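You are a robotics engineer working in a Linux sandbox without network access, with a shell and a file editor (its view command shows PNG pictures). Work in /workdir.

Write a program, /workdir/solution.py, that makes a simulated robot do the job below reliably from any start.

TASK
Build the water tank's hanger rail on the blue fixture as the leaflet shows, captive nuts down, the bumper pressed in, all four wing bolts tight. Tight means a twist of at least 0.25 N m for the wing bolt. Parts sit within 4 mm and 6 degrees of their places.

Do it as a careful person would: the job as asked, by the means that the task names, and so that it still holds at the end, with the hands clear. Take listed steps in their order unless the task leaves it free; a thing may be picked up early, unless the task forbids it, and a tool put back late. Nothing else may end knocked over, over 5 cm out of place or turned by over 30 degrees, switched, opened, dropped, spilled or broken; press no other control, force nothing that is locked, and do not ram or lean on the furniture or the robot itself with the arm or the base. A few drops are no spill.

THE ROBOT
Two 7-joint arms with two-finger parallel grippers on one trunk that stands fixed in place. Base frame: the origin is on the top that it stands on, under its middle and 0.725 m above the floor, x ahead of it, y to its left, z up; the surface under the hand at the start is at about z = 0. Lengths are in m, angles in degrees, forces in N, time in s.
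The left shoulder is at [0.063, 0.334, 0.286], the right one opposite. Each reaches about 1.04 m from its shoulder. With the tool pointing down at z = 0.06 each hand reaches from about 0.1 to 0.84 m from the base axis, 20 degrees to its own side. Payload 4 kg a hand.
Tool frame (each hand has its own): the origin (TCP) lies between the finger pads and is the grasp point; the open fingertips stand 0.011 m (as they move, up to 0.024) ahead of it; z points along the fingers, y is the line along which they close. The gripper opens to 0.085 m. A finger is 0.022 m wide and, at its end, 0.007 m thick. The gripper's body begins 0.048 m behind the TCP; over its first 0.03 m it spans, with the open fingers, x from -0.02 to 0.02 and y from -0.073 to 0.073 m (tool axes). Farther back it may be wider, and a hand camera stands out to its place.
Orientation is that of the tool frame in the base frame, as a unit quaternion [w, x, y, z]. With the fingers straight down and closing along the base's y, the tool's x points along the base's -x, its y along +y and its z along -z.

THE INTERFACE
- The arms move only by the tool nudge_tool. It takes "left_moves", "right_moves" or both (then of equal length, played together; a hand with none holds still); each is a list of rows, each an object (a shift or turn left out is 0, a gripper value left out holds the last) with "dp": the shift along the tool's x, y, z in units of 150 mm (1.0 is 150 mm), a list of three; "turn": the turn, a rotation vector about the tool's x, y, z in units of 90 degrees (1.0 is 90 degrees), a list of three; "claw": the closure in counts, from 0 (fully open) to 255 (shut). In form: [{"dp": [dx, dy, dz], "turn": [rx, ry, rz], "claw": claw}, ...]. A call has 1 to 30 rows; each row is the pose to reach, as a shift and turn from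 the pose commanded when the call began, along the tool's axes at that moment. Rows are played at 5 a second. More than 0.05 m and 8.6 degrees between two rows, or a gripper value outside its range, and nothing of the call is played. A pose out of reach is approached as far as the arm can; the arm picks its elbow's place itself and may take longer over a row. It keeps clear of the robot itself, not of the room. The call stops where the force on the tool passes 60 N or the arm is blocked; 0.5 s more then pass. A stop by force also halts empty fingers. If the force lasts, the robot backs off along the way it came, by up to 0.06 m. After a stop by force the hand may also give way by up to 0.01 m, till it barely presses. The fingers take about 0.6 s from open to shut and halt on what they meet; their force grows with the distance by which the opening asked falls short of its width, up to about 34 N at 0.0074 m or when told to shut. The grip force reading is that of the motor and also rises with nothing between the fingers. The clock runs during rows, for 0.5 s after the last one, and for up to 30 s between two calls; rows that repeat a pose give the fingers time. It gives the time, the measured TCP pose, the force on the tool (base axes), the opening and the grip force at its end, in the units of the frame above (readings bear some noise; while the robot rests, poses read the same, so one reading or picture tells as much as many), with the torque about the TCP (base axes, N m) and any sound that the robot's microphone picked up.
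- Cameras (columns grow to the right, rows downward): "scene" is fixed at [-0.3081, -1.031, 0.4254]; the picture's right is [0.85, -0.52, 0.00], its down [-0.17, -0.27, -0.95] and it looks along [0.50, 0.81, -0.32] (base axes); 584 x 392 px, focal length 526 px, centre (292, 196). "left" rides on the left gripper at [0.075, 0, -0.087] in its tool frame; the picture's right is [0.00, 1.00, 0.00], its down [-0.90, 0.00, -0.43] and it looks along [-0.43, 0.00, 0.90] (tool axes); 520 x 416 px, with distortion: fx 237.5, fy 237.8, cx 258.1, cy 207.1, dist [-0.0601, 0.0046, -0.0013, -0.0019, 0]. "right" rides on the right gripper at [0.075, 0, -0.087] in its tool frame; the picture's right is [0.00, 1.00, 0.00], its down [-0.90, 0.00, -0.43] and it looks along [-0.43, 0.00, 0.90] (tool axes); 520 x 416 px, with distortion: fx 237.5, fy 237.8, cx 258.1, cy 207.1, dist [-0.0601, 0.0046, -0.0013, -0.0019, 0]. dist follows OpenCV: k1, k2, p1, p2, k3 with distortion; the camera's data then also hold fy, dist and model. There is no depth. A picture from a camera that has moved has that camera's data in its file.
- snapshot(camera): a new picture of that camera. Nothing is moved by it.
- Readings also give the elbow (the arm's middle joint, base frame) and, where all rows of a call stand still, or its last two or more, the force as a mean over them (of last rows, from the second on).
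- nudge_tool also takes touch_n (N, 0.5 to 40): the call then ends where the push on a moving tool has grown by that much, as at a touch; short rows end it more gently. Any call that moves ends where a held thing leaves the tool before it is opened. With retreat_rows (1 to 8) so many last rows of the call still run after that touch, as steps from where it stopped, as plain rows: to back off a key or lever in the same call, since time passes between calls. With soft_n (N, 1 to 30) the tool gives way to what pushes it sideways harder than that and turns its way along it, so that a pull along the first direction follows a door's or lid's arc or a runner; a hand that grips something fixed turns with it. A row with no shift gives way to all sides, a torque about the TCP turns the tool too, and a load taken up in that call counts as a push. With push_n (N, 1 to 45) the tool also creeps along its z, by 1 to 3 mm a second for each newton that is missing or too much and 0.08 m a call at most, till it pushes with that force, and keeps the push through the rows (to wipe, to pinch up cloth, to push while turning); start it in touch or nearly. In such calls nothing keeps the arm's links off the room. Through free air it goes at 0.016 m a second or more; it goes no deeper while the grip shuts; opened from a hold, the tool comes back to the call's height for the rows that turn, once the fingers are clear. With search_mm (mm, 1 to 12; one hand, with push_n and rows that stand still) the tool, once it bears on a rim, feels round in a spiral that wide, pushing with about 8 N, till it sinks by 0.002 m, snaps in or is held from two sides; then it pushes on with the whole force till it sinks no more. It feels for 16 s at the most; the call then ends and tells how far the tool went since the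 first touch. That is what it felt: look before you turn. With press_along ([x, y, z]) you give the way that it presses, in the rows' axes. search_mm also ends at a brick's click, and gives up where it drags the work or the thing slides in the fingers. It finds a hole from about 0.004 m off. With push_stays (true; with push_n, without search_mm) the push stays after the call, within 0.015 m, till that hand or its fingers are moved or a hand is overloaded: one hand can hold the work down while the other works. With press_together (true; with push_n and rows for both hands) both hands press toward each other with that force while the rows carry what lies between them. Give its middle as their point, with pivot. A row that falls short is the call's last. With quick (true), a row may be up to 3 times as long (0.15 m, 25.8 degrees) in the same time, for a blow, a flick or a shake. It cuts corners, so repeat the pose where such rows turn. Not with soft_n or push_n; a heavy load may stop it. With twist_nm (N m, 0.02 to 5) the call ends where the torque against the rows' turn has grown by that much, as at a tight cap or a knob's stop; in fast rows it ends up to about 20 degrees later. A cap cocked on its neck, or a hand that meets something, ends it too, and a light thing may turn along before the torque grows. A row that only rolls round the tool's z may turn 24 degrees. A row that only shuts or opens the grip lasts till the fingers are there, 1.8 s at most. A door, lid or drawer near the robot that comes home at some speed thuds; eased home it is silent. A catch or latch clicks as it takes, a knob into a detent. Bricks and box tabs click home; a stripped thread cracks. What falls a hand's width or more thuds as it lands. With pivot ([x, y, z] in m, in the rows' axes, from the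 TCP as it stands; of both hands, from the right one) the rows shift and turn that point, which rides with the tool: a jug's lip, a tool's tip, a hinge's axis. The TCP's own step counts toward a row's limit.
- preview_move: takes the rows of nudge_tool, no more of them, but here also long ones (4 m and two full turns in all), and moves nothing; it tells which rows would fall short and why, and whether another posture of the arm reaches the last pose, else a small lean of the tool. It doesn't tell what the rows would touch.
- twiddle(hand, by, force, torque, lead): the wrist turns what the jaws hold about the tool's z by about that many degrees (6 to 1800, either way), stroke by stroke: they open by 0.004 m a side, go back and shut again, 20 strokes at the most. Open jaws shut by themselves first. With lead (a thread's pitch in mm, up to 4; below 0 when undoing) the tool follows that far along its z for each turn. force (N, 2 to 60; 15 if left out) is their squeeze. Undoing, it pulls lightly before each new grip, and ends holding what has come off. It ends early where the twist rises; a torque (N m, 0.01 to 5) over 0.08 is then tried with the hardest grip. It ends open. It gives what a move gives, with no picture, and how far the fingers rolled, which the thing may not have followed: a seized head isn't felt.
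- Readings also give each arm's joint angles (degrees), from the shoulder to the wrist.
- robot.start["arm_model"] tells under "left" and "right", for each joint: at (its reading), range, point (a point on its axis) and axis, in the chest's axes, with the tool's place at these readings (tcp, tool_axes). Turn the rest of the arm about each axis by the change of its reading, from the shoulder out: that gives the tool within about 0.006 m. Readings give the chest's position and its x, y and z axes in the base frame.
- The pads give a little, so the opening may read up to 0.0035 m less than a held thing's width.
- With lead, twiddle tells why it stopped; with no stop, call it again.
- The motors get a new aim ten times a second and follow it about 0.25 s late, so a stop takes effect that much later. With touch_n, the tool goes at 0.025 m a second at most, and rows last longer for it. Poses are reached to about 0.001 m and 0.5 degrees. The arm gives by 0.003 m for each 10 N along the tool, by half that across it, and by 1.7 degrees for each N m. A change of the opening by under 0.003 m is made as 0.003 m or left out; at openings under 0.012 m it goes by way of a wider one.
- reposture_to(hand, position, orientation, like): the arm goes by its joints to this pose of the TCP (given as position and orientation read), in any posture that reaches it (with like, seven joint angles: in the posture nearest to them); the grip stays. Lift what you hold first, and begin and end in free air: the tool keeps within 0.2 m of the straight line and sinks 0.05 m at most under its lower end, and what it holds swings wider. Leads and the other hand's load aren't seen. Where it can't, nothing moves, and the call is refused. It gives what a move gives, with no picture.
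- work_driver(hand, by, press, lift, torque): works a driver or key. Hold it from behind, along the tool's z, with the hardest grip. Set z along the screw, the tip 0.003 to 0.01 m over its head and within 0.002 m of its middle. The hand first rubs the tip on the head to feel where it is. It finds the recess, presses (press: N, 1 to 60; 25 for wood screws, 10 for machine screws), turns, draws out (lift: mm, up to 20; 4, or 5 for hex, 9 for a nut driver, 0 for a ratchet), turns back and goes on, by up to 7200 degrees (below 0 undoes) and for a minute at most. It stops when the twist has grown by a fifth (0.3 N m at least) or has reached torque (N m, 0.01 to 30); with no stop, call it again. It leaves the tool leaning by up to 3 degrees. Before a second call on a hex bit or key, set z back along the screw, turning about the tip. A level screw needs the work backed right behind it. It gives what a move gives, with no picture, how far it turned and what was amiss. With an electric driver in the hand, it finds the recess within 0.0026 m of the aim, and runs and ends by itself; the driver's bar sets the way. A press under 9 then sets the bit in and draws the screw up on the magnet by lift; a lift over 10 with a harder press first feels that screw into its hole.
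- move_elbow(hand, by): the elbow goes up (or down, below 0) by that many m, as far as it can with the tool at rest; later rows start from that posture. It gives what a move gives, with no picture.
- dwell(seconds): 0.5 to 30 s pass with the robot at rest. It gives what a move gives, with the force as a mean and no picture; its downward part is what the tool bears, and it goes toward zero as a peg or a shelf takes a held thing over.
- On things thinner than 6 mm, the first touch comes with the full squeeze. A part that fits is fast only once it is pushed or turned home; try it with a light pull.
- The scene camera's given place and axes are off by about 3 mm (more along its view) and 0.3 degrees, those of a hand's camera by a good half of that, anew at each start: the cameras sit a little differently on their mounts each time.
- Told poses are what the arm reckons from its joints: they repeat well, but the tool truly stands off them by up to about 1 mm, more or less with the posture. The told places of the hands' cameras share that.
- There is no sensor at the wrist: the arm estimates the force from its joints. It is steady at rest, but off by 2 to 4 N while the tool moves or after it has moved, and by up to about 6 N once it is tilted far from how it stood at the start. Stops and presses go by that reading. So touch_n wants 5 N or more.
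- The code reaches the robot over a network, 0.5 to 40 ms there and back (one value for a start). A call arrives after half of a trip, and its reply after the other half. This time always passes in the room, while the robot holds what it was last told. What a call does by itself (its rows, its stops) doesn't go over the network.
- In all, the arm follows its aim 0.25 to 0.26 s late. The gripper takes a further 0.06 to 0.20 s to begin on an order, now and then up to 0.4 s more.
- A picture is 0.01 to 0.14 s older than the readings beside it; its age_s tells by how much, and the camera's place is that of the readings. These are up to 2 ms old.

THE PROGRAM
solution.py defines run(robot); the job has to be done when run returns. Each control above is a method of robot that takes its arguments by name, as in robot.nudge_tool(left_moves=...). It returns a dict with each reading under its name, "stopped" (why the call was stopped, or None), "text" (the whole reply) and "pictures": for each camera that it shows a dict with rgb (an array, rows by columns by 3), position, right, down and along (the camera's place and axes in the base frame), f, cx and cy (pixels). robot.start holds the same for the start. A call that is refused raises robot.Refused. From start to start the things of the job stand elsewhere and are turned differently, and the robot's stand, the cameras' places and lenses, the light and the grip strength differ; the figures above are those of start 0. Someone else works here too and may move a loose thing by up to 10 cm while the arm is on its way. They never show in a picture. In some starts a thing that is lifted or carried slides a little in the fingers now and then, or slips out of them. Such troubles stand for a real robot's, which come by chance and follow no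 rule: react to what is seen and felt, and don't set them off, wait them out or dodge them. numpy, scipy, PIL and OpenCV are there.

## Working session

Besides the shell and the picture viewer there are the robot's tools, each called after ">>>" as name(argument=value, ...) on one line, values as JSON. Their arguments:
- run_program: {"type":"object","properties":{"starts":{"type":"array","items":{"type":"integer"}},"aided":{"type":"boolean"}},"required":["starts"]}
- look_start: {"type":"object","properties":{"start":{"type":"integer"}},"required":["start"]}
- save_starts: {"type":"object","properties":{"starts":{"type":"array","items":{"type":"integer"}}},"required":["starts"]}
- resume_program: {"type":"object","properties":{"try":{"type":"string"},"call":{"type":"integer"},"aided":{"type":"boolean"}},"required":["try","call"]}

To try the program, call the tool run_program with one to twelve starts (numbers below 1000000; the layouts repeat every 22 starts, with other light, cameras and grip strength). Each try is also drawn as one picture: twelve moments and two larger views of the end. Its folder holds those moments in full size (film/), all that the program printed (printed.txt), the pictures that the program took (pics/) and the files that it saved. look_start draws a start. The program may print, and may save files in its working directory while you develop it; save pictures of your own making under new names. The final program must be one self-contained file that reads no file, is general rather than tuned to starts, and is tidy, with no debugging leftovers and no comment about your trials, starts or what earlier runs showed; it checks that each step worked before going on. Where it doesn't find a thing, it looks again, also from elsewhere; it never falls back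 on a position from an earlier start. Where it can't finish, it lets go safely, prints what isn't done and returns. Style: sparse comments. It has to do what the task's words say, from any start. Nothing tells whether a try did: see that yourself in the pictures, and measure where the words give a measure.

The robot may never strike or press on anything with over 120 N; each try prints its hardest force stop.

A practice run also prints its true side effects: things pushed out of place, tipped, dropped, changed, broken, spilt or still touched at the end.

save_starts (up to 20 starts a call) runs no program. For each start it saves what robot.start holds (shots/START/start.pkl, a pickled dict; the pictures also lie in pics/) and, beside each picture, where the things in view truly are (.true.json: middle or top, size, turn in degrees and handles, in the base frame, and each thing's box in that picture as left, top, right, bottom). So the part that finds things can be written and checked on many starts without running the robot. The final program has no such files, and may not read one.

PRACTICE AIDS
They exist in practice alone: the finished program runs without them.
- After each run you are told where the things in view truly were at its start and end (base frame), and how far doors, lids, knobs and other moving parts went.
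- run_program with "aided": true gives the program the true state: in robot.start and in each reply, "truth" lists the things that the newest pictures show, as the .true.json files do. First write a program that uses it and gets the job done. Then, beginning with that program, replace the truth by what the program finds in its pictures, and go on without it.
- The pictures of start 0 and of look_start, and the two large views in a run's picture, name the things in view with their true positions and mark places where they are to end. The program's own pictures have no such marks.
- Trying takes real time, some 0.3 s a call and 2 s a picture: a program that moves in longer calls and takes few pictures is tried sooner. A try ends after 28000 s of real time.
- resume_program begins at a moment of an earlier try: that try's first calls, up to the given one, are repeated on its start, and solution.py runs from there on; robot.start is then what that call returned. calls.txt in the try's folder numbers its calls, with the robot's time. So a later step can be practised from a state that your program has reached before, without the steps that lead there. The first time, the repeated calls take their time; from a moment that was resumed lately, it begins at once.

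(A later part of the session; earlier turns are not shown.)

```bash
cd /workdir; cat dev/plan.py dev/cell.py
```

```text
# ---------------------------------------------------------------- planning

CLUTTER = 0.105
HOVER = 0.045
OVER_WINGS = 0.029
SWEEP = 0.048
SLOT, PLAY = 0.014, 23
LEANS = (0, 12, -12, 22, -22, 30, -30, 37, -37, 44, -44, 52, -52, 60, -60)
ROUND = tuple(range(0, 360, 15))


class Thing:
    """A thing on the table: where it is thought to be, and how far the work on it has come."""

    def __init__(self, kind, T):
        self.kind, self.T, self.seen = kind, T, T[:3, 3]
        self.seated = self.started = self.finished = False
        self.lost = self.strayed = self.trusted = self.proud = False
        self.slots, self.failed, self.misses = [], [], []
        self.twist = 0.0

    @property
    def middle(self):
        return apply(self.T, self.kind.middle)

    @property
    def boxes(self):
        return [] if self.lost else moved(self.T, self.kind.boxes)


class Grip:
    """A way to hold a part: across `width`, between two heights of it (mm), the camera toward a heading.

    The heights count in `frame`; fingers that come from the side pass the middle by `deep`.
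    """

    def __init__(self, width, low, high, headings=(0, 180), cost=0.0, along=0.0, frame=np.eye(4), deep=0.0):
        self.width, self.low, self.high, self.along = width / 1000, low / 1000, high / 1000, along / 1000
        self.headings, self.cost, self.frame, self.deep = headings, cost, frame, deep / 1000
        self.wide, self.loose = self.width + 0.016, max(0.014, self.width + 0.009)

    def tool(self, heading, lean):
        """The tool in the part's frame, with the pads' touch centred on the part."""
        R = pointing_down(heading, lean)
        x, z = np.meshgrid(np.linspace(-0.011, 0.011, 23), tip_ahead(self.width) - np.linspace(0, 0.037, 38))
        pad = np.c_[x.ravel(), np.zeros(x.size), z.ravel()] @ R.T
        lift = self.low - pad[:, 2].min()
        touch = pad[pad[:, 2] + lift <= self.high].mean(0)
        if abs(lean) > 60:
            ahead = R[:, 2] * (1, 1, 0) / np.linalg.norm(R[:2, 2])
            touch += ahead * (((pad - touch) @ ahead).max() - self.deep)
        return self.frame @ pose((self.along - touch[0], -touch[1], lift), R)


GRIPS = {PLATE: [Grip(40, -5, 5), Grip(58, -2, 5, (90, 270), cost=3), Grip(40, 0, 5, cost=4)],
         RAIL: [Grip(50, -12, 3, cost=abs(x) / 8, along=x) for x in (0, 20, -20)],
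         BUMPER: [Grip(24, 1.5, 12, ROUND)],
         PAD: [Grip(40, 1.5, 8, cost=abs(x) / 8, along=x) for x in (0, 25, -25)],
         BRACKET: [Grip(4, 14, 34, (90, 270))],
         BUSH: [Grip(24, 1.5, 9, ROUND)],
         BOLT: [Grip(4.4, 15.5, 25)]}


def end_grips(width, low, high, reach):
    """Grips near the ends of a long part that lies upside down."""
    return [Grip(width, low, high, along=x, frame=FLIP) for x in (reach, -reach)]


# Grips for a part that lies the wrong way up; they leave room for the other hand.
UNDER_GRIPS = {PLATE: [Grip(40, -3.5, 0, frame=FLIP, deep=20), Grip(58, -3.5, 0, (90, 270), frame=FLIP, deep=12),
                       Grip(16.6, 5, 12.5, ROUND, cost=2, frame=FLIP, deep=7)],
               RAIL: end_grips(50, -1.5, 15, 55), PAD: end_grips(40, -6.5, 0, 45), BRACKET: end_grips(40, -5, 0, 45),
               BUMPER: [Grip(8, 0.8, 5, ROUND, frame=FLIP, deep=7)],
               BUSH: [Grip(15, 1.5, 10, ROUND, frame=FLIP, deep=5)],
               BOLT: [Grip(8, 2.5, 35, ROUND, frame=FLIP, deep=4)]}

Plan = collections.namedtuple('Plan', 'thing arm grip lean hold start goal end cost')


def way_up(tool):
    """The steepest way along which open fingers come off a part."""
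    way = UP - tool[2, 1] * tool[:3, 1]
    return way / np.linalg.norm(way)


def best_stance(arm, tools, width, obstacles, near, costs=0.0):
    """Of these tool poses the best one that the arm can come down to: (cost, index, posture above it)."""
    steep = np.array([T[2, 2] < -0.45 and abs(T[2, 1]) < 0.65 for T in tools])
    if not steep.any():
        return None
    q, usable = arm.postures(tools)
    usable &= steep[:, None]
    cost = (np.abs(q - near).max(2) / 150 + ramp(arm.chain.slack(q), 30, 6) + ramp(np.abs(q[..., 4]), 70, 125)
            + np.reshape(costs + np.array([6 * T[2, 1] ** 2 for T in tools]), (-1, 1)))
    if usable.any():
        usable[usable] = arm.clearance(q[usable], obstacles, width, [], alone=True) >= 0
    for k in np.argsort(np.where(usable, cost, np.inf), axis=None)[:usable.sum()]:
        i, j = divmod(k, 2)
        top = max(0.09, 0.148 - tools[i][2, 3])
        steps = [z * way_up(tools[i]) for z in (0.01, 0.022)] + [z * UP for z in (HOVER, 0.07, top)]
        path = arm.follow(q[i, j], [shifted(tools[i], step) for step in steps])
        if path is not None and arm.clearance(path, obstacles, width, [], alone=True).min() >= 0:
            return cost[i, j], i, path[-1]
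    return None


def plan_pick(thing, source, arm, grip, lean, obstacles):
    up = (source @ grip.frame)[2]
    level = math.degrees(math.atan2(up[1], up[0])) if grip.headings is ROUND and abs(up[2]) < 0.99 else 0
    holds = [grip.tool(level + heading, lean) for heading in grip.headings]
    pick = best_stance(arm, [source @ G for G in holds], grip.wide, obstacles, arm.joints)
    if not pick:
        return None
    cost = pick[0] + grip.cost + 4 * thing.failed.count((arm.name, lean))
    return Plan(thing, arm, grip, lean, holds[pick[1]], pick[2], None, None, cost)


def plan_put(pick, goal, obstacles):
    kind = pick.thing.kind
    ways = [goal @ flat(0, 0, 0, yaw) for yaw in ((0, 180) if kind.period and kind is not BOLT else ROUND)]
    put = best_stance(pick.arm, [T @ pick.hold for T in ways], pick.grip.loose, obstacles, pick.start)
    return put and pick._replace(goal=ways[put[1]], end=put[2], cost=pick.cost + put[0] + (pick.lean / 20) ** 2)


def plan_moves(cell, thing, goals, source=None, arms=None, helper=()):
    """For each goal the easiest way to take a thing from `source` and set it down there, or None."""
    source = thing.T if source is None else source
    obstacles = cell.obstacles(thing)
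    best = [None] * len(goals)
    for lean, grip, arm in itertools.product(LEANS, GRIPS[thing.kind], arms or cell.arms):
        wanted = [k for k, plan in enumerate(best) if not plan or plan.cost > grip.cost + (lean / 20) ** 2 + 0.3]
        if not wanted or thing.kind is PAD and abs(lean) > 40:
            continue
        pick = plan_pick(thing, source, arm, grip, lean, obstacles + list(helper))
        for k in wanted if pick else ():
            plan = plan_put(pick, goals[k], obstacles)
            if plan and (not best[k] or plan.cost < best[k].cost):
                best[k] = plan
    return best


def plan_direct(cell, things, goals):
    """Match parts to places; of the moves that can be made, the hardest comes first."""
    plans = [plan_moves(cell, thing, goals) for thing in things]
    pairs = zip(*linear_sum_assignment([[plan.cost if plan else 100 for plan in row] for row in plans]))
    return max((plans[i][j] for i, j in pairs if plans[i][j]), key=lambda plan: plan.cost, default=None)


def plan_relay(cell, thing, goals):
    """A move to a spare place, from where the part can be taken on to one of the goals."""
    plans = [plan for plan in plan_moves(cell, thing, cell.spare_places(thing)) if plan]
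    for plan in sorted(plans, key=lambda plan: plan.cost)[:10]:
        if any(plan_moves(cell, thing, goals, plan.goal)):
            return plan
    return None


def under_picks(cell, thing, source):
    """The ways to take a part that lies overturned at `source`."""
    obstacles = cell.obstacles(thing)
    picks = (plan_pick(thing, source, arm, grip, lean, obstacles) for arm in cell.arms
             for grip in UNDER_GRIPS[thing.kind] for lean in LEANS + (70, -70, 80, -80, 90, -90) * bool(grip.deep))
    return filter(None, picks if tilt_of(source) > 35 else ())


def plan_hand_over(cell, thing, goals):
    """One hand takes an overturned part and holds it upright for the other: (the first pick, the move on)."""
    picks = sorted(under_picks(cell, thing, thing.T), key=lambda p: p.cost + 4 * (1 + (thing.T @ p.hold)[2, 2]))
    tools = [pose((x, y, z), pointing_down(yaw, lean * side)) for x, y, z, yaw, lean, side in itertools.product(
        (0.27, 0.37), (0, 0.15, -0.15), (0.24, 0.33), range(0, 360, 30), (45, 60, 75, 90, 105, 120, 135), (1, -1))]
    reach = {arm: arm.postures(tools) for arm in {pick.arm for pick in picks}}
    for pick in picks:
        arm, (q, usable) = pick.arm, reach[pick.arm]
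        places = [T @ inv(pick.hold) for T in tools]
        tilts = np.array([[tilt_of(T)] for T in places])
        strain = ramp(arm.chain.slack(q), 30, 6) + np.abs(q[..., 4]) / 120
        cost = np.where(usable & (tilts < 80), strain + tilts / 30, 99)
        tries = 0
        for k in np.argsort(cost, axis=None)[:(cost < 99).sum()]:
            i, j = divmod(k, 2)
            load = moved(inv(pick.hold), thing.kind.boxes)
            if tries == 8 or arm.clearance(q[i, j], cell.room() + [cell.slab], pick.grip.wide, load)[0] < 0.015:
                continue
            tries += 1
            for ends in (goals, cell.spare_places(thing)):
                plans = plan_moves(cell, thing, ends, places[i], [arm.other], arm.boxes(q[i, j], pick.grip.width))
                if any(plans):
                    return pick._replace(goal=places[i], end=q[i, j]), min(filter(None, plans), key=lambda p: p.cost)
    return None, None


Draw = collections.namedtuple('Draw', 'thing arm width tool start shift')


def plan_draw(cell, thing, goals):
    """A push with the fingertips that slides a part over the table to where it can be gripped."""
    if thing.kind.lowest(thing.T) > 0.004:
        return None
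    obstacles = cell.obstacles(thing)
    points = apply(thing.T, thing.kind.edges[:, 0]) - thing.middle
    height = thing.T[2, 3] + thing.kind.face[2] / 1000 if tilt_of(thing.T) < 5 else 1.6 * thing.middle[2]
    small = bool(cell.slots(thing.kind))
    settled = thing.T if small or tilt_of(thing.T) > 170 else flat(*thing.middle[:2], thing.kind.rest, yaw_of(thing.T))
    headings = (90, 270, 0, 180) + (45, 135, 225, 315) * small
    for far, heading in itertools.product((0.03, 0.05, 0.08, 0.12), headings):
        way = turn('z', yaw_of(thing.T) + heading)[:, 0]
        there = shifted(settled, far * way)
        passed = [Thing(thing.kind, shifted(thing.T, by * way)) for by in np.arange(far + 0.01, 0.02, -0.02)]
        if not (cell.free(passed[0], thing) and all(cell.free(step, thing, -0.001) for step in passed)
                and (any(plan_moves(cell, thing, goals, there)) or any(under_picks(cell, thing, there)))):
            continue
        widths = (0.06, 0.03) if np.ptp(points @ np.cross(UP, way)) > 0.1 else (0.014, 0)
        for width, lean, side, arm in itertools.product(widths, (0, 12, 22, 30, 37), (0, 180), cell.arms):
            R = pointing_down(yaw_of(thing.T) + heading + side, lean if side else -lean)
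            tip = R @ (0, 0, tip_ahead(width)) + 0.011 * (way * math.cos(math.radians(lean))
                                                          - UP * math.sin(math.radians(lean)))
            back = 0.0025 + 0.55 * height * math.tan(math.radians(lean)) - (points @ way).min()
            tool = pose(thing.middle * (1, 1, 0) - back * way + 0.45 * height * UP - tip, R)
            shift = (far + 0.005) * way
            stance = best_stance(arm, [tool], width, obstacles, arm.joints)
            if stance and best_stance(arm, [shifted(tool, shift)], width, obstacles, stance[2]):
                return Draw(thing, arm, width, tool, stance[2], shift)
    return None


def plan_strokes(cell, bolt):
    """For long clockwise strokes over a bolt: the arm, its first heading, how far it can turn, a posture above."""
    yaws, obstacles, choices = np.arange(360, 0, -3), cell.obstacles(bolt), []
    hold = GRIPS[BOLT][0].tool(0, 0)
    tools = [flat(*bolt.T[:2, 3], z, yaw) @ hold for z in (0.08 + OVER_WINGS, 0.07) for yaw in yaws]
    for arm in cell.arms:
        postures, usable = arm.postures(tools)
        for q, free in zip(postures.swapaxes(0, 1), usable.T):
            if free.any():
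                free[free] = arm.clearance(q[free], obstacles, SWEEP, [], alone=True) > -0.002
            for k, yaw in enumerate(yaws):
                window = (k + np.arange(75)) % len(yaws)
                count = np.append(free.reshape(2, -1).all(0)[window], False).argmin()
                if count > 61:
                    score = count + arm.chain.slack(q[window[:count]]).min() / 15
                    choices.append((score, arm, yaw, 3 * (count - 1), q[window[43]]))
    return choices and max(choices, key=lambda choice: choice[0])[1:]


# ---------------------------------------------------------------- the work place

TABLE = box((-300, 900), (-1200, 1200), (-100, 0))
WANTED = {RACK: 1, BOARD: 1, RAIL: 1, PAD: 2, BRACKET: 2, BUMPER: 1}
LEVEL = (4, 4, 0, 0, 0, 4)


class Cell:
    """The robot, and what is known of the things on the table."""

    def __init__(self, robot):
        self.robot, self.reply = robot, robot.start
        self.arms = [Arm(self, name) for name in HANDS]
        self.slab = box((-300, 900), (-1200, 1200), (-100, 1000 * CLUTTER))
        self.things = []
        self.fixture = None
        self.settled = False

    def of(self, kind):
        return [thing for thing in self.things if thing.kind is kind]

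    def room(self):
        """The walls, the leaflet and the cartons; what hasn't been seen yet gets a wide berth."""
        front = box((700, 900), (-1200, 1200), (0, 1500))
        if self.fixture is None:
            return [front]
        y = 1000 * self.fixture.T[1, 3]
        out = [front, box((-500, 900), (y + 625, y + 800), (0, 1500)), box((-500, 900), (y - 900, y - 780), (0, 1500))]
        out += [b for kind in (LEAFLET, *CARTONS) for thing in self.of(kind) for b in thing.boxes]
        if not self.of(LEAFLET):
            out += moved(flat(0.41, y / 1000, 0, -90) @ EASEL, [box((-300, 300), (0, 310), (-100, 0))])
        return out

    def obstacles(self, but=None):
        return self.room() + [TABLE] + [b for thing in self.things if thing is not but
                                        and thing.kind not in (LEAFLET, *CARTONS) for b in thing.boxes]

    def free(self, thing, but=None, room=0.003):
        """Whether a thing would stand clear of all the others."""
        pairs = list(itertools.product(thing.boxes, [b for b in self.obstacles(but) if b is not TABLE]))
        return box_gaps(*stack([a for a, _ in pairs]), *stack([b for _, b in pairs])).min() > room

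    def slots(self, kind):
        """Where parts of a kind are kept."""
        return [holder.T @ pose((x / 1000, y / 1000, kind.rest))
                for holder in self.things for part, x, y in holder.slots if part is kind]

    def spare_places(self, thing):
        """Where a part may be set down for a while: an empty slot, or for a flat part the bare table."""
        places = self.slots(thing.kind)
        if places:
            return [T for T in places if all(gap(T, other.T)[0] > 0.02 for other in self.of(thing.kind)
                                             if other is not thing)]
        y = self.fixture.T[1, 3]
        places = [flat(x, y + dy, thing.kind.rest, 90) for dy in (0, 0.15, -0.15, 0.3, -0.3) for x in (0.31, 0.35)]
        return [T for T in places if self.free(Thing(thing.kind, T), thing, 0.02)]

    def seen_by(self, view, thing):
        """The view, told what may hide this thing."""
        hand = view.arm.other
        return view.among([b for other in self.things if other.T is not thing.T and gap(other.T, thing.T)[0] < 0.22
                           for b in other.boxes] + moved(hand.tool, finger_boxes(hand.width), 0.001))

    def nearest_arm(self, point):
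        return min(self.arms, key=lambda arm: np.linalg.norm(arm.chain.shoulder[:2] - point[:2]))

    def area(self):
        y = self.fixture.T[1, 3]
        return np.array([-0.02, y - 0.58]), np.array([0.48, y + 0.58])

    def find(self, kind, views, count, low, high, z=None):
        """Add up to `count` things of a kind that lie level in these pictures and aren't known yet."""
        found = []
        for view in views:
            for score, T in spot(kind, view, kind.rest if z is None else z, low, high, count + 2):
                T, met = fit(kind, T, [view], LEVEL if kind.period else LEVEL[:5] + (0,))
                if score > 0.42 and met > kind.least:
                    found.append((score + met - np.linalg.norm(T[:3, 3] - view.camera[:3, 3]), T))
        new = []
        for _, T in sorted(found, key=lambda f: -f[0]):
            rivals = [t for t in self.things if t.kind is kind or {t.kind, kind} <= {*WANTED, FIXTURE}]
            if len(new) < count and not any(overlap(Thing(kind, T), other) for other in rivals):
                new.append(Thing(kind, T))
                self.things.append(new[-1])
        return new

    def find_fixture(self, views):
        stations = [(x, y) for x in (0.25, 0.4) for y in (0.1, -0.1, 0.35, -0.35)]
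        fresh = views
        while not self.find(FIXTURE, fresh, 1, (0.05, -0.5), (0.45, 0.5)):
            if not stations:
                raise Trouble('the fixture was not found')
            point = np.array([*stations.pop(0), 0])
            fresh = [self.nearest_arm(point).view(point, 0.42, (180, 90, -90))]
        self.fixture = self.of(FIXTURE)[0]
        T = self.fixture.T
        self.fixture.T = flat(*T[:3, 3], wrap(yaw_of(T) - 90, 180) + 90)

    def calibrate(self, arm):
        """Look at the fixture from all sides, which tells its place and how the camera sits on its mount."""
        T, views = self.fixture.T, []
        away = T[:3, 3] - arm.chain.shoulder * (1, 1, 0)
        point = T[:3, 3] + 0.03 * UP + T[:3, 0] * np.sign(away @ T[:3, 0]) * (0.05 if np.linalg.norm(away) < 0.3 else 0)
        for yaw in (180, 90, 0, -90):
            try:
                views.append(arm.view(point, 0.25, (yaw,), (25, 10, 40)))
            except Trouble:
                continue
        if len(views) < 3:
            raise Trouble(f'the {arm.name} camera could not be checked against the fixture')
        T, arm.mount, met = calibrate(views, T)
        if met < 0.6:
            raise Trouble('the fixture does not look as expected')
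        return T

    def find_scenery(self, views):
        y = self.fixture.T[1, 3]
        for kind, view, side in zip(CARTONS, views, (-1, 1)):
            for _, T in spot(kind, view, 0, (0.45, y + 0.42 * side - 0.12), (0.66, y + 0.42 * side + 0.12), 1):
                self.things.append(Thing(kind, fit(kind, T, [view], LEVEL, (8, 6, 4, 2))[0]))
        T = hunt(LEAFLET, flat(0.44, y, 0, -90), views, [(120, 3), (60, 3), (0, 0), (0, 0), (0, 0), (6, 1)])
        T, met = fit(LEAFLET, T, views, LEVEL)
        if met > 0.45:
            self.things.append(Thing(LEAFLET, T))

    def survey(self):
        left, right = self.arms
        views = [arm.view(np.array([0.33, side * 0.2, 0]), 0.45, (180,)) for arm, side in ((left, 1), (right, -1))]
        self.find_fixture(views)
        y = self.fixture.T[1, 3]
        ahead = [arm.view(np.array([0.42, y + side * 0.3, 0]), 0.42, (0,)) for arm, side in ((right, -1), (left, 1))]
        places = []
        for arm in sorted(self.arms, key=lambda arm: abs(arm.chain.shoulder[1] - y)):
            arm.other.park()
            places.append(self.calibrate(arm))
        self.fixture.T = between(*places, 0.5)
        self.find_scenery(ahead)
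        views += ahead
        stations = [np.array([x, y + dy, 0]) for x in (0.17, 0.35) for dy in (0.35, -0.35, 0.15, -0.15)]
        while True:
            for kind, count in WANTED.items():
                if len(self.of(kind)) < count:
                    self.find(kind, views, count - len(self.of(kind)), *self.area())
            missing = [kind.name for kind, count in WANTED.items() if len(self.of(kind)) < count]
            if not missing:
                break
            if not stations:
                raise Trouble('not found: ' + ', '.join(missing))
            views = [self.any_view(stations.pop(0), 0.33)]
        self.things.append(Thing(BLOCK, shifted(self.of(BUMPER)[0].T, -BUMPER.rest * UP)))
        self.things[-1].slots = [(BUMPER, 0, 0)]
        self.fill(RACK)
        self.fill(BOARD)

    def any_view(self, point, far, yaws=(0, 90, 180, 270), leans=(25, 10, 40)):
        arm = self.nearest_arm(point)
        try:
            return arm.view(point, far, yaws, leans)
        except Trouble:
            return arm.other.view(point, far, yaws, leans)

    def views_round(self, point, far):
        """Slanted pictures of a point from up to three sides."""
        first, views = self.nearest_arm(point), []
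        for arm in (first, first.other):
            if len(views) < 2:
                arm.other.park()
                arm.rise()
                arm.jaws(0.085)
                for yaw in (180, 60, 300, 120, 240, 0):
                    with contextlib.suppress(Trouble):
                        if len(views) < 3:
                            views.append(arm.view(point, far, (yaw,), (-5, 5, 15, 25)))
        if not views:
            raise Trouble('a place could not be looked at')
        return views

    def fill(self, kind):
        """Look closely at the rack or the board and add the parts that it holds."""
        holder = self.of(kind)[0]
        view = self.any_view(holder.T[:3, 3] + np.array([0, 0, 0.03]), 0.3)
        holder.T = fit(kind, holder.T, [view], LEVEL, (6, 4, 3, 2, 1.5))[0]
        if kind is RACK:
            slots = [(PLATE, x, y) for x in (-45, 45) for y in (-40, 40)]
        else:
            def ivory(side):
                ring = [apply(holder.T, np.c_[circle(9, 8, x, 31 * side), np.full(8, 39)] / 1000) for x in SLOTS]
                uv = view.project(np.array(ring))
                return (BUSH.colour(view.pick(view.rgb, uv)) * view.pick(view.clear, uv)).sum()

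            side = max((-1, 1), key=ivory)
            slots = [(part, x, y * side) for part, y in ((BUSH, 31), (BOLT, -31)) for x in SLOTS]
        holder.slots = slots
        self.things += [Thing(part, T) for part in (PLATE, BUSH, BOLT) if not self.of(part) for T in self.slots(part)]


def overlap(one, other):
    pairs = list(itertools.product(one.boxes, other.boxes))
    return box_gaps(*stack([a for a, _ in pairs]), *stack([b for _, b in pairs])).min() < -0.003
```

```bash
cd /workdir; cat dev/shapes.py dev/debug.py dev/x1.py dev/off.py dev/sub.py dev/ev.sh; ls runs | tail -30
```

```text
# ---------------------------------------------------------------- shapes
# An edge sample is four rows: its place, the normals of the two faces that meet
# there, and a flag for rims, which count also where they are no outline.

def samples(places, first, second, rim=False):
    places = np.array(places, float) / 1000
    return np.stack(np.broadcast_arrays(places, first, second, np.full(3, float(rim))), 1)


def prism(outline, z0, z1, step=3.0, rim=False):
    """Edges of an upright prism whose outline (mm) runs counter-clockwise."""
    points = np.array(outline, float)
    sides = np.roll(points, -1, 0) - points
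    lengths = np.linalg.norm(sides, axis=1)
    normals = np.c_[sides[:, 1], -sides[:, 0], 0 * lengths] / lengths[:, None]
    heights = np.arange(z0 + step / 2, z1, step)
    out = []
    for k, (p, side, length) in enumerate(zip(points, sides, lengths)):
        n = max(1, round(length / step))
        xy = p + (np.arange(n)[:, None] + 0.5) / n * side
        out += [samples(np.c_[xy, np.full(n, z1)], UP, normals[k], rim),
                samples(np.c_[xy, np.full(n, z0)], -UP, normals[k]),
                samples(np.c_[np.tile(p, (len(heights), 1)), heights], normals[k - 1], normals[k])]
    return np.concatenate(out)


def slab(x, y, z0, z1, step=3.0, rim=False):
    return prism([(x, y), (-x, y), (-x, -y), (x, -y)], z0, z1, step, rim)


def circle(r, n, x=0.0, y=0.0):
    a = np.arange(n) * 2 * np.pi / n
    return np.c_[x + r * np.cos(a), y + r * np.sin(a)]


def hole(x, y, r, z0, z1):
    """A hole that is seen through; one with no depth stands for a dark hole's rim."""
    edges = prism(circle(r, int(8 + 2 * r), x, y)[::-1], z0, z1, 100, z0 == z1)
    return edges[edges[:, 1, 2] > 0] if z0 == z1 else edges


def lathe(profile, n=32, rim=False):
    """Edges of a turned solid; its profile (r, z in mm) runs from the bottom to the top."""
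    profile = np.array(profile, float)
    along = np.diff(profile, axis=0)
    faces = np.vstack([(0, -1), along[:, ::-1] * (1, -1) / np.linalg.norm(along, axis=1)[:, None], (0, 1)])

    def spun(rz, shift=0.0):
        a = (np.arange(n) + shift) * 2 * np.pi / n
        return np.c_[rz[0] * np.cos(a), rz[0] * np.sin(a), np.full(n, rz[1])]

    out = []
    for k, point in enumerate(profile):
        cap, side = sorted(faces[k:k + 2], key=lambda f: -abs(f[1]))
        out.append(samples(spun(point), spun(cap), spun(side), rim and k == len(profile) - 1))
    for point, side, face in zip(profile, along, faces[1:]):
        count = round(np.linalg.norm(side) / 2)
        out += [samples(spun(point + (k + 0.5) / count * side), spun(face, -0.5), spun(face, 0.5))
                for k in range(count)]
    return np.concatenate(out)


def placed(T, edges):
    out = edges.copy()
    out[:, :3] = edges[:, :3] @ T[:3, :3].T
    out[:, 0] += T[:3, 3]
    return out


def ramp(value, low, high):
    return np.clip((value - low) / (high - low), 0, 1)


def tint(rgb, hue, spread, least):
    """How well colours agree with a hue (degrees) of at least some strength."""
    u, v = rgb[..., 0] - rgb[..., 1], rgb[..., 1] - rgb[..., 2]
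    off = np.abs(wrap(np.degrees(np.arctan2(v, u)) - hue))
    return ramp(off, 1.4 * spread, 0.7 * spread) * ramp(chroma(rgb), 0.6 * least, 1.2 * least)


def chroma(rgb):
    return (rgb.max(-1) - rgb.min(-1)) / (rgb.mean(-1) + 0.08)


COLOURS = {
    'blue': lambda rgb: tint(rgb, -117, 30, 0.25),
    'red': lambda rgb: tint(rgb, 6, 16, 0.3),
    'brass': lambda rgb: tint(rgb, 85, 22, 0.25),
    'wood': lambda rgb: tint(rgb, 50, 14, 0.25),
    'black': lambda rgb: ramp(rgb.max(-1), 0.52, 0.36) * ramp(chroma(rgb), 0.45, 0.3),
    'grey': lambda rgb: ramp(chroma(rgb), 0.36, 0.2),
    'ivory': lambda rgb: ramp(chroma(rgb), 0.36, 0.2) * ramp(rgb.mean(-1), 0.35, 0.55),
}


class Kind:
    """A kind of thing. Its frame lies in the face that it is seated on, x along its length."""

    def __init__(self, name, colour, edges, boxes, face, holes=(), rest=0.0, period=180, least=0.75):
        self.name, self.colour, self.edges, self.boxes = name, COLOURS[colour], np.concatenate(edges), boxes
        self.face, self.holes, self.rest, self.period, self.least = face, holes, rest / 1000, period, least
        points = np.concatenate([corners(B, half) for B, half in boxes])
        self.middle, self.half = (points.max(0) + points.min(0)) / 2, np.ptp(points, axis=0) / 2

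    def lowest(self, T):
        return (self.edges[:, 0] @ T[2, :3]).min() + T[2, 3]


FLIP = pose(R=turn('x', 180))
NESTS = (-135, -45, 45, 135)
SLOTS = (-81, -27, 27, 81)
PINS = ((-102, -11), (-78, 11), (78, -11), (102, 11))
STRIP_HOLES = ((-45, 0, 7.7), (45, 0, 7.7), (-12, -11, 3.7), (12, 11, 3.7))
RAIL_HOLES = [(x, 0, 6) for x in NESTS] + [(x, y, 3.25) for x, y in PINS] + [(0, 0, 4.2)]
WING = [(6, 4), (12, 7), (17, 12), (19.5, 18), (18.5, 23), (14.5, 25), (10.5, 23.5), (7, 18.5), (4.5, 14)]
WING_EDGES = placed(pose(R=turn('x', 90)), prism(WING, -2.2, 2.2, 2))

FIXTURE = Kind('fixture', 'blue',
               [slab(190, 45, 0, 6, 5)] + [hole(x, 0, 10.25, 38, 38) for x in NESTS],
               [box((-190, 190), (-45, 45), (0, 6)), box((-172, 172), (-17, 17), (0, 41))]
               + [box((x - 3, x + 3), (y - 3, y + 3), (0, 68)) for x, y in PINS], (190, 45, 6))
RACK = Kind('rack', 'wood', [slab(85, 70, 0, 5)],
            [box((-85, 85), (-70, 70), (0, 6))]
            + [box((x - 3.5, x + 3.5), (-66, 66), (0, 25)) for x in (-65, -25, 25, 65)], (85, 70, 10), least=0.5)
BOARD = Kind('board', 'wood', [slab(99, 54, 0, 30)], [box((-99, 99), (-54, 54), (0, 30))], (99, 54, 30))
BLOCK = Kind('block', 'wood', [slab(22.5, 22.5, 0, 16)], [box((-23, 23), (-23, 23), (0, 16))],
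             (22.5, 22.5, 16), [(0, 0, 13)], period=90)
CARTONS = [Kind('carton', 'wood', [slab(x, 75, 0, 100, 6)], [box((-x, x), (-75, 75), (0, 100))], (x, 75, 100))
           for x in (110, 130)]
EASEL = pose((0, 0, 0.003), turn('x', 60))
LEAFLET = Kind('leaflet', 'ivory', [placed(EASEL @ pose((0, 0.149, 0)), slab(210, 149, -3, 0, 6))],
               moved(EASEL, [box((-216, 216), (0, 305), (-60, 5))]), None)
PLATE = Kind('plate', 'grey',
             [slab(29, 20, 0, 5, 2, True), hole(0, 0, 5, 5, 5), placed(FLIP, hole(0, 0, 4.6, 12.5, 12.5)),
              placed(FLIP, lathe([(8.3, 5), (8.3, 12.5)], 20))],
             [box((-29, 29), (-20, 20), (0, 5)), box((-9, 9), (-9, 9), (-12.5, 0))], (29, 20, 5), rest=25, least=0.55)
RAIL = Kind('rail', 'red', [slab(170, 25, -15, 1.5, 4)] + [hole(*h, 3, 3) for h in RAIL_HOLES],
            [box((-170, 170), (-25, 25), (-15, 3))], (170, 25, 3), rest=15)
BUMPER = Kind('bumper', 'black',
              [lathe([(12, 0), (12, 11), (7.5, 15)]), placed(FLIP, lathe([(3.9, 0.5), (3.9, 5.3)], 16))],
              [box((-12, 12), (-12, 12), (0, 15)), box((-4, 4), (-4, 4), (-5, 0))], (12, None, 10),
              rest=16, period=0)
PAD, SQUEEZED_PAD = (Kind('pad', 'black', [slab(66, y, 0, 8)] + [hole(*h, 0, 8) for h in STRIP_HOLES[:2]],
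                          [box((-66, 66), (-20, 20), (0, 8))], (66, 20, 8), STRIP_HOLES[:2]) for y in (20, 19.3))
BRACKET = Kind('bracket', 'brass',
               [slab(66, 20, 0, 4), slab(2, 20, 5, 34)] + [hole(*h, 0, 4) for h in STRIP_HOLES],
               [box((-66, 66), (-20, 20), (0, 4)), box((-2, 2), (-20, 20), (4, 34))], (66, 20, 4), STRIP_HOLES[:2])
BUSH = Kind('bush', 'ivory',
            [prism(circle(12, 32), 0, 9, 2, True), hole(0, 0, 5.5, 9, 9), placed(FLIP, hole(0, 0, 5.5, 10, 10)),
             placed(FLIP, lathe([(7.5, 1), (7.5, 10)], 24))],
            [box((-12, 12), (-12, 12), (0, 9)), box((-7.5, 7.5), (-7.5, 7.5), (-10, 0))], (12, None, 9),
            [(0, 0, 5.5)], rest=30, period=0)
BOLT = Kind('wing bolt', 'grey',
            [lathe([(4, -35), (4, -1)]), lathe([(8.8, 0), (7, 14.5)], rim=True), WING_EDGES,
             placed(flat(0, 0, 0, 180), WING_EDGES)],
            [box((-19.5, 19.5), (-2.5, 2.5), (4, 25)), box((-9.5, 9.5), (-9.5, 9.5), (0, 13)),
             box((-4, 4), (-4, 4), (-35, 0))], (19.5, 3, 20), rest=41)


# ---- development only
import pickle, os, time, traceback
LOG = []
TRUTHS = []
OUT = []
_print = print
def print(*a):
    OUT.append(' '.join(map(str, a)))
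STATE = {'calls': 0, 'reply': None}
def fmt(T): return '(%.1f %.1f %.1f|%.1f t%.1f)' % (*(T[:3, 3] * 1000), yaw_of(T), tilt_of(T))
def diff(A, B):
    return 'd(%.1f %.1f %.1f|%.1f %.1f %.1f)' % (*((B - A)[:3, 3] * 1000), *np.degrees(rotvec(B[:3, :3] @ A[:3, :3].T)))
def truth_near(kind, T):
    c = [t for t in (STATE.get('truth') or []) if kind.name in t['name']]
    if not c: return ''
    mid = np.array([corners(B, h) for B, h in kind.boxes]).reshape(-1, 3)
    mid = apply(T, (mid.min(0) + mid.max(0)) / 2)
    t = min(c, key=lambda t: np.linalg.norm(np.array(t['centre']) - mid))
    return 'truth-est[%.1f %.1f %.1f y%.0f t%d]' % (*((np.array(t['centre']) - mid) * 1000), wrap(t['yaw'] - yaw_of(T), 180), t['tilt'])
def note(what, *a):
    if what == 'refit':
        s = '%s %s %s met %.2f n%d %s' % (a[0].kind.name, fmt(a[1]), diff(a[0].T, a[1]), a[2], a[3], truth_near(a[0].kind, a[1]))
        LOG[-1]['fits'].append((a[0].kind.name, a[1]))
    elif what in ('suspect', 'found'):
        s = '%s %s met %.2f views %d %s' % (a[0].name, fmt(a[1]), a[2], a[3], truth_near(a[0], a[1]))
        for l in LOG[-a[3]:]: l['fits'].append((a[0].name, a[1]))
    elif what == 'held':
        s = '%s %s met %.2f %s' % (a[0].kind.name, diff(a[3], a[1]), a[2], truth_near(a[0].kind, a[3]))
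        LOG[-1]['fits'].append((a[0].kind.name, a[1]))
    elif what in ('plan', 'relay'):
        p = a[1]
        s = '%s %s lean %.0f grip %.0f from %s to %s cost %.1f' % (a[0].kind.name, p.arm.name, p.lean, p.grip.width * 1000, fmt(a[0].T), fmt(p.goal), p.cost)
    else:
        s = ' '.join(fmt(x) if isinstance(x, np.ndarray) and x.shape == (4, 4) else '%.4f' % x if isinstance(x, float) else str(x) for x in a)
    print('* [c%d p%d] %s %s' % (STATE['calls'], len(LOG) - 1, what, s))
class Spy:
    def __init__(s, robot): s.r = robot; s.start = robot.start; s.Refused = robot.Refused
    def __getattr__(s, name):
        f = getattr(s.r, name)
        def call(**k):
            STATE['calls'] += 1
            try: r = f(**k)
            except s.Refused as e:
                STATE['calls'] -= 1; print('  c%d %s REFUSED %s' % (STATE['calls'], name, e)); raise
            if r.get('truth'):
                STATE['truth'] = r['truth']; TRUTHS.append((STATE['calls'], r['truth']))
            if 'heard' in r and 'keys' not in STATE: STATE['keys'] = 1; print('  heard key', repr(r['heard']))
            if name in ('snapshot', 'preview_move'): return r
            h = k.get('hand') or ('left' if 'left_moves' in k else 'right' if 'right_moves' in k else None)
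            if h:
                opts = {a: (np.round(b, 2).tolist() if not isinstance(b, (str, bool)) else b) for a, b in k.items() if a not in ('left_moves', 'right_moves', 'hand', 'position', 'orientation', 'like', 'press_along')}
                extra = [l for l in r['text'].split('\n') if l.strip() and not l.startswith(('left_', 'right_', 'clock', 'chest', 'left joints', 'right joints'))]
                print('  c%d t%.0f %s %s %s p%s f%s m%s w%.1f g%.0f %s %s' % (STATE['calls'], r['clock'], name[:5], h[0], opts or '', np.round(np.array(r[h + '_position']) * 1000, 1).tolist(), np.round(r[h + '_ft_force'], 0).tolist(), np.round(r[h + '_torque'], 2).tolist(), r[h + '_grip_width'] * 1000, r[h + '_grasp_force'], 'STOP ' + r['stopped'].split('; the commanded')[0] if r['stopped'] else '', '|'.join(l for l in extra if not l.startswith(('stopped in', 'stops so')))[:300]))
            return r
        return call
def _look(self):
    r = self.robot.snapshot(camera=self.name)
    picture = r['pictures'][self.name]
    view = View(picture, self)
    LOG.append(dict(cam=self.name, picture=picture, tool=self.tool, width=self.width, q=self.joints, mount=self.mount, white=self.white, load=self.load, truth=r.get('truth'), fits=[], call=STATE['calls']))
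    return view
Arm.look = _look
KINDS = [FIXTURE, RACK, BOARD, BLOCK, *CARTONS, LEAFLET, PLATE, RAIL, BUMPER, PAD, BRACKET, BUSH, BOLT]
POINTS = {}
def checkpoint(cell):
    POINTS[STATE['calls']] = dict(things=[(KINDS.index(t.kind), {k: v for k, v in vars(t).items() if k not in ('kind', 'slots')}, [(KINDS.index(p), x, y) for p, x, y in t.slots]) for t in cell.things],
        settled=cell.settled, arms=[dict(mount=a.mount, white=a.white, parked=a.parked, rest=a.rest) for a in cell.arms], model=cell.robot.start['arm_model'], reply={k: v for k, v in cell.reply.items() if k != 'pictures'})
    POINTS[STATE['calls']] = copy.deepcopy(POINTS[STATE['calls']])
    print('* checkpoint', STATE['calls'])
def restore(robot, folder, call):
    P = pickle.load(open('/workdir/runs/%s/points.pkl' % folder, 'rb'))[call]
    robot.start = {**P['reply'], **robot.start, 'arm_model': P['model']}
    STATE['calls'] = call
    cell = Cell(robot)
    for k, d, slots in P['things']:
        t = Thing(KINDS[k], d['T']); vars(t).update(d); cell.things.append(t); t.slots = [(KINDS[p], x, y) for p, x, y in slots]
    cell.fixture = cell.of(FIXTURE)[0]
    cell.settled = P.get('settled', False)
    for a, d in zip(cell.arms, P['arms']): vars(a).update(d)
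    return cell
_run = run
RESUME = None
def resumed(cell):
    try: build(cell)
    except (Stuck, Trouble) as why: print('Stopped:', why)
    for action, arm in itertools.product((let_go, Arm.park), cell.arms): action(arm)
    print(left_undone(cell))
def run(robot):
    robot = Spy(robot)
    try:
        if RESUME: resumed(restore(robot, *RESUME))
        else: _run(robot)
    except Exception:
        print(traceback.format_exc())
    finally:
        _print(([o for o in OUT if o.startswith('Stopped')] + OUT[-1:])[0][-160:])
        open('out.txt', 'w').write('\n'.join(OUT) + '\n')
        pickle.dump(LOG, open('log.pkl', 'wb')); pickle.dump(POINTS, open('points.pkl', 'wb')); pickle.dump(TRUTHS, open('truths.pkl', 'wb'))
RESUME=('046_start121',753)
_restore = restore
def restore(robot, folder, call):
    cell = _restore(robot, folder, call)
    for t in cell.of(BOLT): t.started = True
    return cell
"""offline planning harness: cell = at(run, call)"""
exec(open('/workdir/solution.py').read().split('\nRESUME=')[0].split("\n_put = put")[0])
class R:
    start = {}
    class Refused(Exception): pass
def at(run, call=-1):
    P = pickle.load(open(f'/workdir/runs/{run}/points.pkl','rb'))
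    if call < 0: call = sorted(P)[call]
    r = R(); r.start = {}
    return restore(r, run, call)
print = _print
def sub(f,*pairs):
    f='/workdir/dev/'+f; s=open(f).read()
    for a,b in pairs:
        assert s.count(a)==1,(f,a,s.count(a))
        s=s.replace(a,b)
    open(f,'w').write(s)
def swap(f,start,end,text):
    f='/workdir/dev/'+f; s=open(f).read()
    a=s.index(start); b=s.index(end,a+1) if end else len(s)
    open(f,'w').write(s[:a]+text+s[b:])
#!/bin/bash
for d in /workdir/runs/$1*; do echo "== $(basename $d)"; grep "^\*\|^Stop\|Error\|REFUSED\|heard: [^s]" $d/out.txt | grep -v "light\|refit\|checkpoint\|twist\|short\|suspect\|SLIPPED\|slipped from" | awk '/\] plan/{if(show>0){print;show--};next}{print;show=1}' | sed 's/truth-est//; s/ cost.*//; s/^\* //' | cut -c1-${2:-140}; done
048_start121
049_start121
050_start121
051_start121
052_start132
052_start133
052_start134
052_start138
053_start121
054_start145
054_start147
054_start149
054_start150
054_start153
055_start200
055_start201
055_start202
055_start203
055_start204
055_start205
056_start206
056_start207
056_start208
056_start209
056_start210
056_start211
056_start212
056_start213
057_start211
058_start211
```

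```bash
cd /workdir; ls runs/056_start206 | head; cat runs/056_start206/printed.txt; ls -d runs/*start118 runs/*start8 2>/dev/null; tail -5 runs/056_start206/calls.txt; cat dev/tp.py | head -70; cat dev/solids.py | sed -n 1,90p
```

```text
calls.txt
film
film.png
pics
printed.txt
solution.py
Trying again: the fingers missed a pad
Stopped: there is no way to handle a pad
Not done: 1 x pad not in place; 2 x bracket not in place; 4 x bush not in place; 4 x wing bolt not in place; 4 x wing bolt not tight; 1 x rail not down on the fixture
runs/010_start8
runs/025_start8
runs/044_start118
248 619.5 s snapshot
249 628.7 s nudge_tool
250 629.6 s nudge_tool
251 631.8 s reposture_to
252 633.5 s reposture_to
import pickle, json, sys, time, os
os.environ['OMP_NUM_THREADS']='1'
exec(''.join(open(f'/workdir/dev/{n}.py').read() for n in ('kin','solids','shapes','vision','search','motion','plan','cell','job')))
class R: pass
def fake(n):
    r=R(); r.start=pickle.load(open(f'/workdir/shots/{n}/start.pkl','rb'))
    s=Cell(r)
    th={}
    for c in ['scene','right','left']:
        for t in json.load(open(f'/workdir/shots/{n}/pics/000_{c}.true.json'))['things']: th[(t['name'],tuple(t['centre']))]=t
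    th=list(th.values())
    y=0.215 if [t for t in th if 'rail' in t['name']][0]['centre'][1]>0 else -0.185
    s.fixture=Thing(FIXTURE,flat(0.21,y,0,90))
    s.things=[s.fixture,Thing(CARTONS[0],flat(0.566,y-0.423,0,-85)),Thing(CARTONS[1],flat(0.565,y+0.41,0,-92)),Thing(LEAFLET,flat(0.46,y-0.03,0,-90))]
    for kind in (PLATE,RAIL,BUMPER,PAD,BRACKET,BUSH,BOLT):
        for t in th:
            if kind.name in t['name']: s.things.append(Thing(kind,flat(*t['centre'][:2],kind.rest,t['yaw'])))
    b=[t.T for t in s.things if t.kind is BUSH]
    if len(b)==4:
        s.things.append(Thing(BOARD,flat(*np.mean(b,0)[:2,3],0,yaw_of(b[0]))@pose((0,0.031,0))))
        s.things[-1].slots=[(part, x, y) for part, y in ((BUSH, -31), (BOLT, 31)) for x in SLOTS]
    b=[t.T for t in s.things if t.kind is PLATE]
    if len(b)>=3:
        loc=np.array([apply(inv(b[0]),T[:3,3]) for T in b]); c=(loc.max(0)+loc.min(0))/2
        s.things.append(Thing(RACK,b[0]@pose(c-[0,0,0.025])))
        s.things[-1].slots=[(PLATE, x, y) for x in (-45, 45) for y in (-40, 40)]
    return s
def setq(cell,arm,q):
    cell.reply=dict(cell.reply); cell.reply[arm.name+'_joint angles']=q
    T=arm.chain.forward(q)[0][0]; x,y,z,ww=Rotation.from_matrix(T[:3,:3]).as_quat()
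    cell.reply[arm.name+'_position']=T[:3,3]; cell.reply[arm.name+'_orientation']=[ww,x,y,z]
def parkall(c):
    for arm in c.arms:
        arm.parked=False; arm.travel=lambda q,arm=arm: setq(c,arm,q); arm.park()
def one(n):
    c=fake(n) if isinstance(n,int) else real(n); t0=time.time(); parkall(c); o='%s %s'%(n,'A' if c.fixture.T[1,3]<0 else 'B')
    for st in STEPS:
        kind=st.kind; o+=' '+kind.name.split()[-1][:3]+':'
        goals=[c.fixture.T@pose((x/1000,0,st.height/1000)) for x in st.places]
        while goals and [t for t in c.of(kind) if not t.seated]:
            loose=[t for t in c.of(kind) if not t.seated]
            p=d=plan_direct(c,loose,goals)
            for t in loose: p=p or plan_relay(c,t,goals)
            if p:
                o+='%s%s%d%s,'%('' if d else 'RELAY',p.arm.name[0],p.lean,'' if p.grip is GRIPS[kind][0] else '@%d'%(p.grip.along*1000 or p.grip.width*1000))
                p.thing.T=p.goal; p.thing.seated=p is d
                if d: goals=[g for g in goals if gap(g,p.goal)[0]>0.01]
                continue
            for t in loose: p=p or (not c.slots(kind) and plan_draw(c,t,goals))
            if p:
                o+='DRAW%s%d/%d,'%(p.arm.name[0],180-tilt_of(p.tool),np.linalg.norm(p.shift)*1000); p.thing.T=shifted(p.thing.T,p.shift*0.87); continue
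            o+='FAIL,'; break
    o+=' tight:'+','.join((lambda p:'%s%d'%(p[0].name[0],p[1]) if p else 'FAIL')(plan_strokes(c,b)) for b in c.of(BOLT) if b.seated)
    return o+' %.0fs'%(time.time()-t0)
def real(run):
    import glob
    P=pickle.load(open(glob.glob(f'/workdir/runs/{run}/points.pkl')[0],'rb')); P=P[min(P)]
    KINDS = [FIXTURE, RACK, BOARD, BLOCK, *CARTONS, LEAFLET, PLATE, RAIL, BUMPER, PAD, BRACKET, BUSH, BOLT]
    r=R(); r.start={**P['reply'],'arm_model':P['model']}; cell=Cell(r)
    for k, d, slots in P['things']:
        t = Thing(KINDS[k], d['T']); vars(t).update(d); cell.things.append(t); t.slots = [(KINDS[p], x, y) for p, x, y in slots]
    cell.fixture=cell.of(FIXTURE)[0]
    return cell
if __name__=='__main__':
    from multiprocessing import Pool
    for o in Pool().imap(one,[int(a) if a.isdigit() else a for a in sys.argv[1:]]): print(o,flush=True)


# ---------------------------------------------------------------- solids

def box(x, y, z):
    """A box as (pose, half sizes), from its spans in millimetres."""
    span = np.array([x, y, z], float) / 1000
    return pose(span.mean(1)), np.abs(span[:, 1] - span[:, 0]) / 2


def moved(T, boxes, grow=0.0):
    return [(T @ B, half + grow) for B, half in boxes]


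def stack(boxes):
    return np.array([B for B, _ in boxes]), np.array([half for _, half in boxes])


def corners(B, half):
    return apply(B, np.array(list(itertools.product((-1, 1), repeat=3))) * half)


def ball_gaps(centres, radii, B, half):
    """Distances between balls (..., n) and boxes (..., m), as (..., n, m)."""
    d = centres[..., :, None, :] - B[..., None, :, :3, 3]
    local = np.abs(np.einsum('...nma,...mab->...nmb', d, B[..., :3, :3])) - half
    return np.linalg.norm(np.maximum(local, 0), axis=-1) + np.minimum(local.max(-1), 0) - radii[:, None]


def box_gaps(A, a, B, b):
    """Separation of pairs of boxes, by the widest gap along a separating axis."""
    R = A[:, :3, :3].transpose(0, 2, 1) @ B[:, :3, :3]
    t = np.einsum('na,nab->nb', B[:, :3, 3] - A[:, :3, 3], A[:, :3, :3])
    cols = R.transpose(0, 2, 1)
    crossed = np.cross(np.eye(3)[None, :, None], cols[:, None]).reshape(len(A), 9, 3)
    axes = np.concatenate([np.broadcast_to(np.eye(3), R.shape), cols, crossed], 1)
    size = np.linalg.norm(axes, axis=2)
    reach = (np.abs(axes) * a[:, None]).sum(2) + (np.abs(axes @ R) * b[:, None]).sum(2)
    wide = (np.abs((axes * t[:, None]).sum(2)) - reach) / np.maximum(size, 1e-3)
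    return np.where(size > 1e-3, wide, -1).max(1)


def crossings(eye, points, B, half):
    """Where the rays from the eye to points (at 1) enter and leave each box; they miss it where enter > leave."""
    start = np.einsum('ma,mab->mb', eye - B[:, :3, 3], B[:, :3, :3])
    ray = np.einsum('na,mab->nmb', points - eye, B[:, :3, :3]) + 1e-9
    near, far = (-half - start) / ray, (half - start) / ray
    return np.minimum(near, far).max(2), np.maximum(near, far).min(2)


def tip_ahead(width):
    """How far the fingertips stand ahead of the TCP at this opening."""
    return math.sqrt(0.05715 ** 2 - (width / 2 - 0.0052) ** 2) - 0.0323


def finger_boxes(width):
    """Pad ends, pads, knuckles, links and palm in the tool frame."""
    w, t = 500 * width, 1000 * tip_ahead(width)
    spans = [(11, w, w + 7.5, t - 7, t), (11, w, w + 13.5, t - 38, t - 6),
             (15, w + 1, w + 32, -50, t - 37), (19.5, min(w, 8), w + 14, -60, t - 39)]
    out = [box((-x, x), (s * y0, s * y1), (z0, z1)) for x, y0, y1, z0, z1 in spans for s in (1, -1)]
    return out + [box((-20, 20), (-max(68, w + 32), max(68, w + 32)), (-100, -48))]


CAMERA = pose((0.075, 0, -0.087), turn('y', -25.5) @ turn('z', 90))
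HAND_BODY = [(CAMERA @ pose((0, 0, -0.013)), np.array([0.016, 0.016, 0.012])),
             box((36, 68), (-6, 6), (-128, -104)), box((30, 83), (-47, 47), (-166, -142)),
             box((-56, -28), (-16, 16), (-123, -82)), box((-32, 32), (-32, 32), (-150, -100))]
POLE = [box((-95, 78), (-28, 28), (70, 118)), box((-50, 50), (-50, 50), (0, 75)),
        (pose((-0.085, 0, 0.46), turn('y', -13.5)), np.array([0.022, 0.022, 0.37])),
        box((-230, -70), (-100, 100), (720, 980))]


def hand_boxes(width):
    """The hand with the room that each piece of it should be left."""
    fingers = finger_boxes(width)
    same = np.eye(4)
    return (moved(same, fingers[:2], 0.0004) + moved(same, fingers[2:4], 0.001)
            + moved(same, fingers[4:], 0.003) + moved(same, HAND_BODY, 0.006))


def link_balls(points, tool):
    """Balls along an arm: four for its column and shoulder, then the moving links."""
    foot, shoulder = points[:, 0] * [1, 1, 0], points[:, 0] * [1, 1, 0] + points[:, 1] * UP
    spec = [(foot, shoulder, (0.1, 0.32, 0.54, 0.76), 0.052), (shoulder, shoulder, (0,), 0.068),
            (points[:, 1], points[:, 3], (0.2, 0.35, 0.5, 0.65, 0.8), 0.054), (points[:, 3], points[:, 3], (0,), 0.068),
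            (points[:, 3], points[:, 5], (0.2, 0.4, 0.6, 0.8), 0.048), (points[:, 5], points[:, 5], (0,), 0.056),
            (points[:, 5], tool[:, :3, 3], (0.15, 0.3, 0.45, 0.57), 0.043)]
    centres = np.stack([a + t * (b - a) for a, b, ts, _ in spec for t in ts], 1)
    return centres, np.array([r for _, _, ts, r in spec for _ in ts])
```

```bash
cd /workdir; ls runs/056_start206/pics | tail -12; ls runs/056_start206/film; cat dev/pm.py; cat dev/tt.py
```

```text
263_left.json
263_left.png
267_left.json
267_left.png
270_left.json
270_left.png
276_left.json
276_left.png
279_left.json
279_left.png
282_left.json
282_left.png
00_0s.png
01_38s.png
02_82s.png
03_115s.png
04_166s.png
05_203s.png
06_257s.png
07_303s.png
08_360s.png
09_431s.png
10_554s.png
11_633s.png
import sys, glob
from PIL import Image, ImageDraw
run, a, b = sys.argv[1], int(sys.argv[2]), int(sys.argv[3])
w = int(sys.argv[4]) if len(sys.argv) > 4 else 390
pics = [p for p in sorted(glob.glob(f'/workdir/runs/{run}/pics/*.png'), key=lambda p: int(p.split('/')[-1].split('_')[0])) if a <= int(p.split('/')[-1].split('_')[0]) <= b]
n = 1560 // w; h = w * 4 // 5
out = Image.new('RGB', (n * w, h * -(-len(pics) // n)))
for k, p in enumerate(pics):
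    im = Image.open(p).convert('RGB').resize((w, h)); ImageDraw.Draw(im).text((4, 4), p.split('/')[-1][:-4], fill='red'); out.paste(im, (w * (k % n), h * (k // n)))
out.save('/tmp/a.png'); print(len(pics))
"""changes of the true state from call to call: tt.py RUN [mm] [deg]"""
import pickle,sys,numpy as np
T=pickle.load(open('/workdir/runs/%s/truths.pkl'%sys.argv[1],'rb'))
mm=float(sys.argv[2]) if len(sys.argv)>2 else 1.5; dg=float(sys.argv[3]) if len(sys.argv)>3 else 3
print(len(T),'truths')
prev=None
for c,t in T:
    if prev:
        ch=[]
        for p in prev:
            cs=[x for x in t if x['name']==p['name']]
            if not cs: continue
            x=min(cs,key=lambda x:np.linalg.norm(np.array(x['centre'])-p['centre']))
            d=(np.array(x['centre'])-p['centre'])*1000; dy=(x['yaw']-p['yaw']+180)%360-180
            if np.linalg.norm(d)<40 and (np.abs(d).max()>mm or dg<abs(dy) and not('bolt' in x['name'] and abs(dy)>30) or abs(x['tilt']-p['tilt'])>1):
                ch.append('%s@%.0f(%.0f %.0f %.0f|%.0f t%d)'%(p['name'].split()[-1][:4],p['centre'][1]*1000,*d,dy,x['tilt']))
        if ch: print('c%d'%c,' '.join(ch))
    prev=t
```

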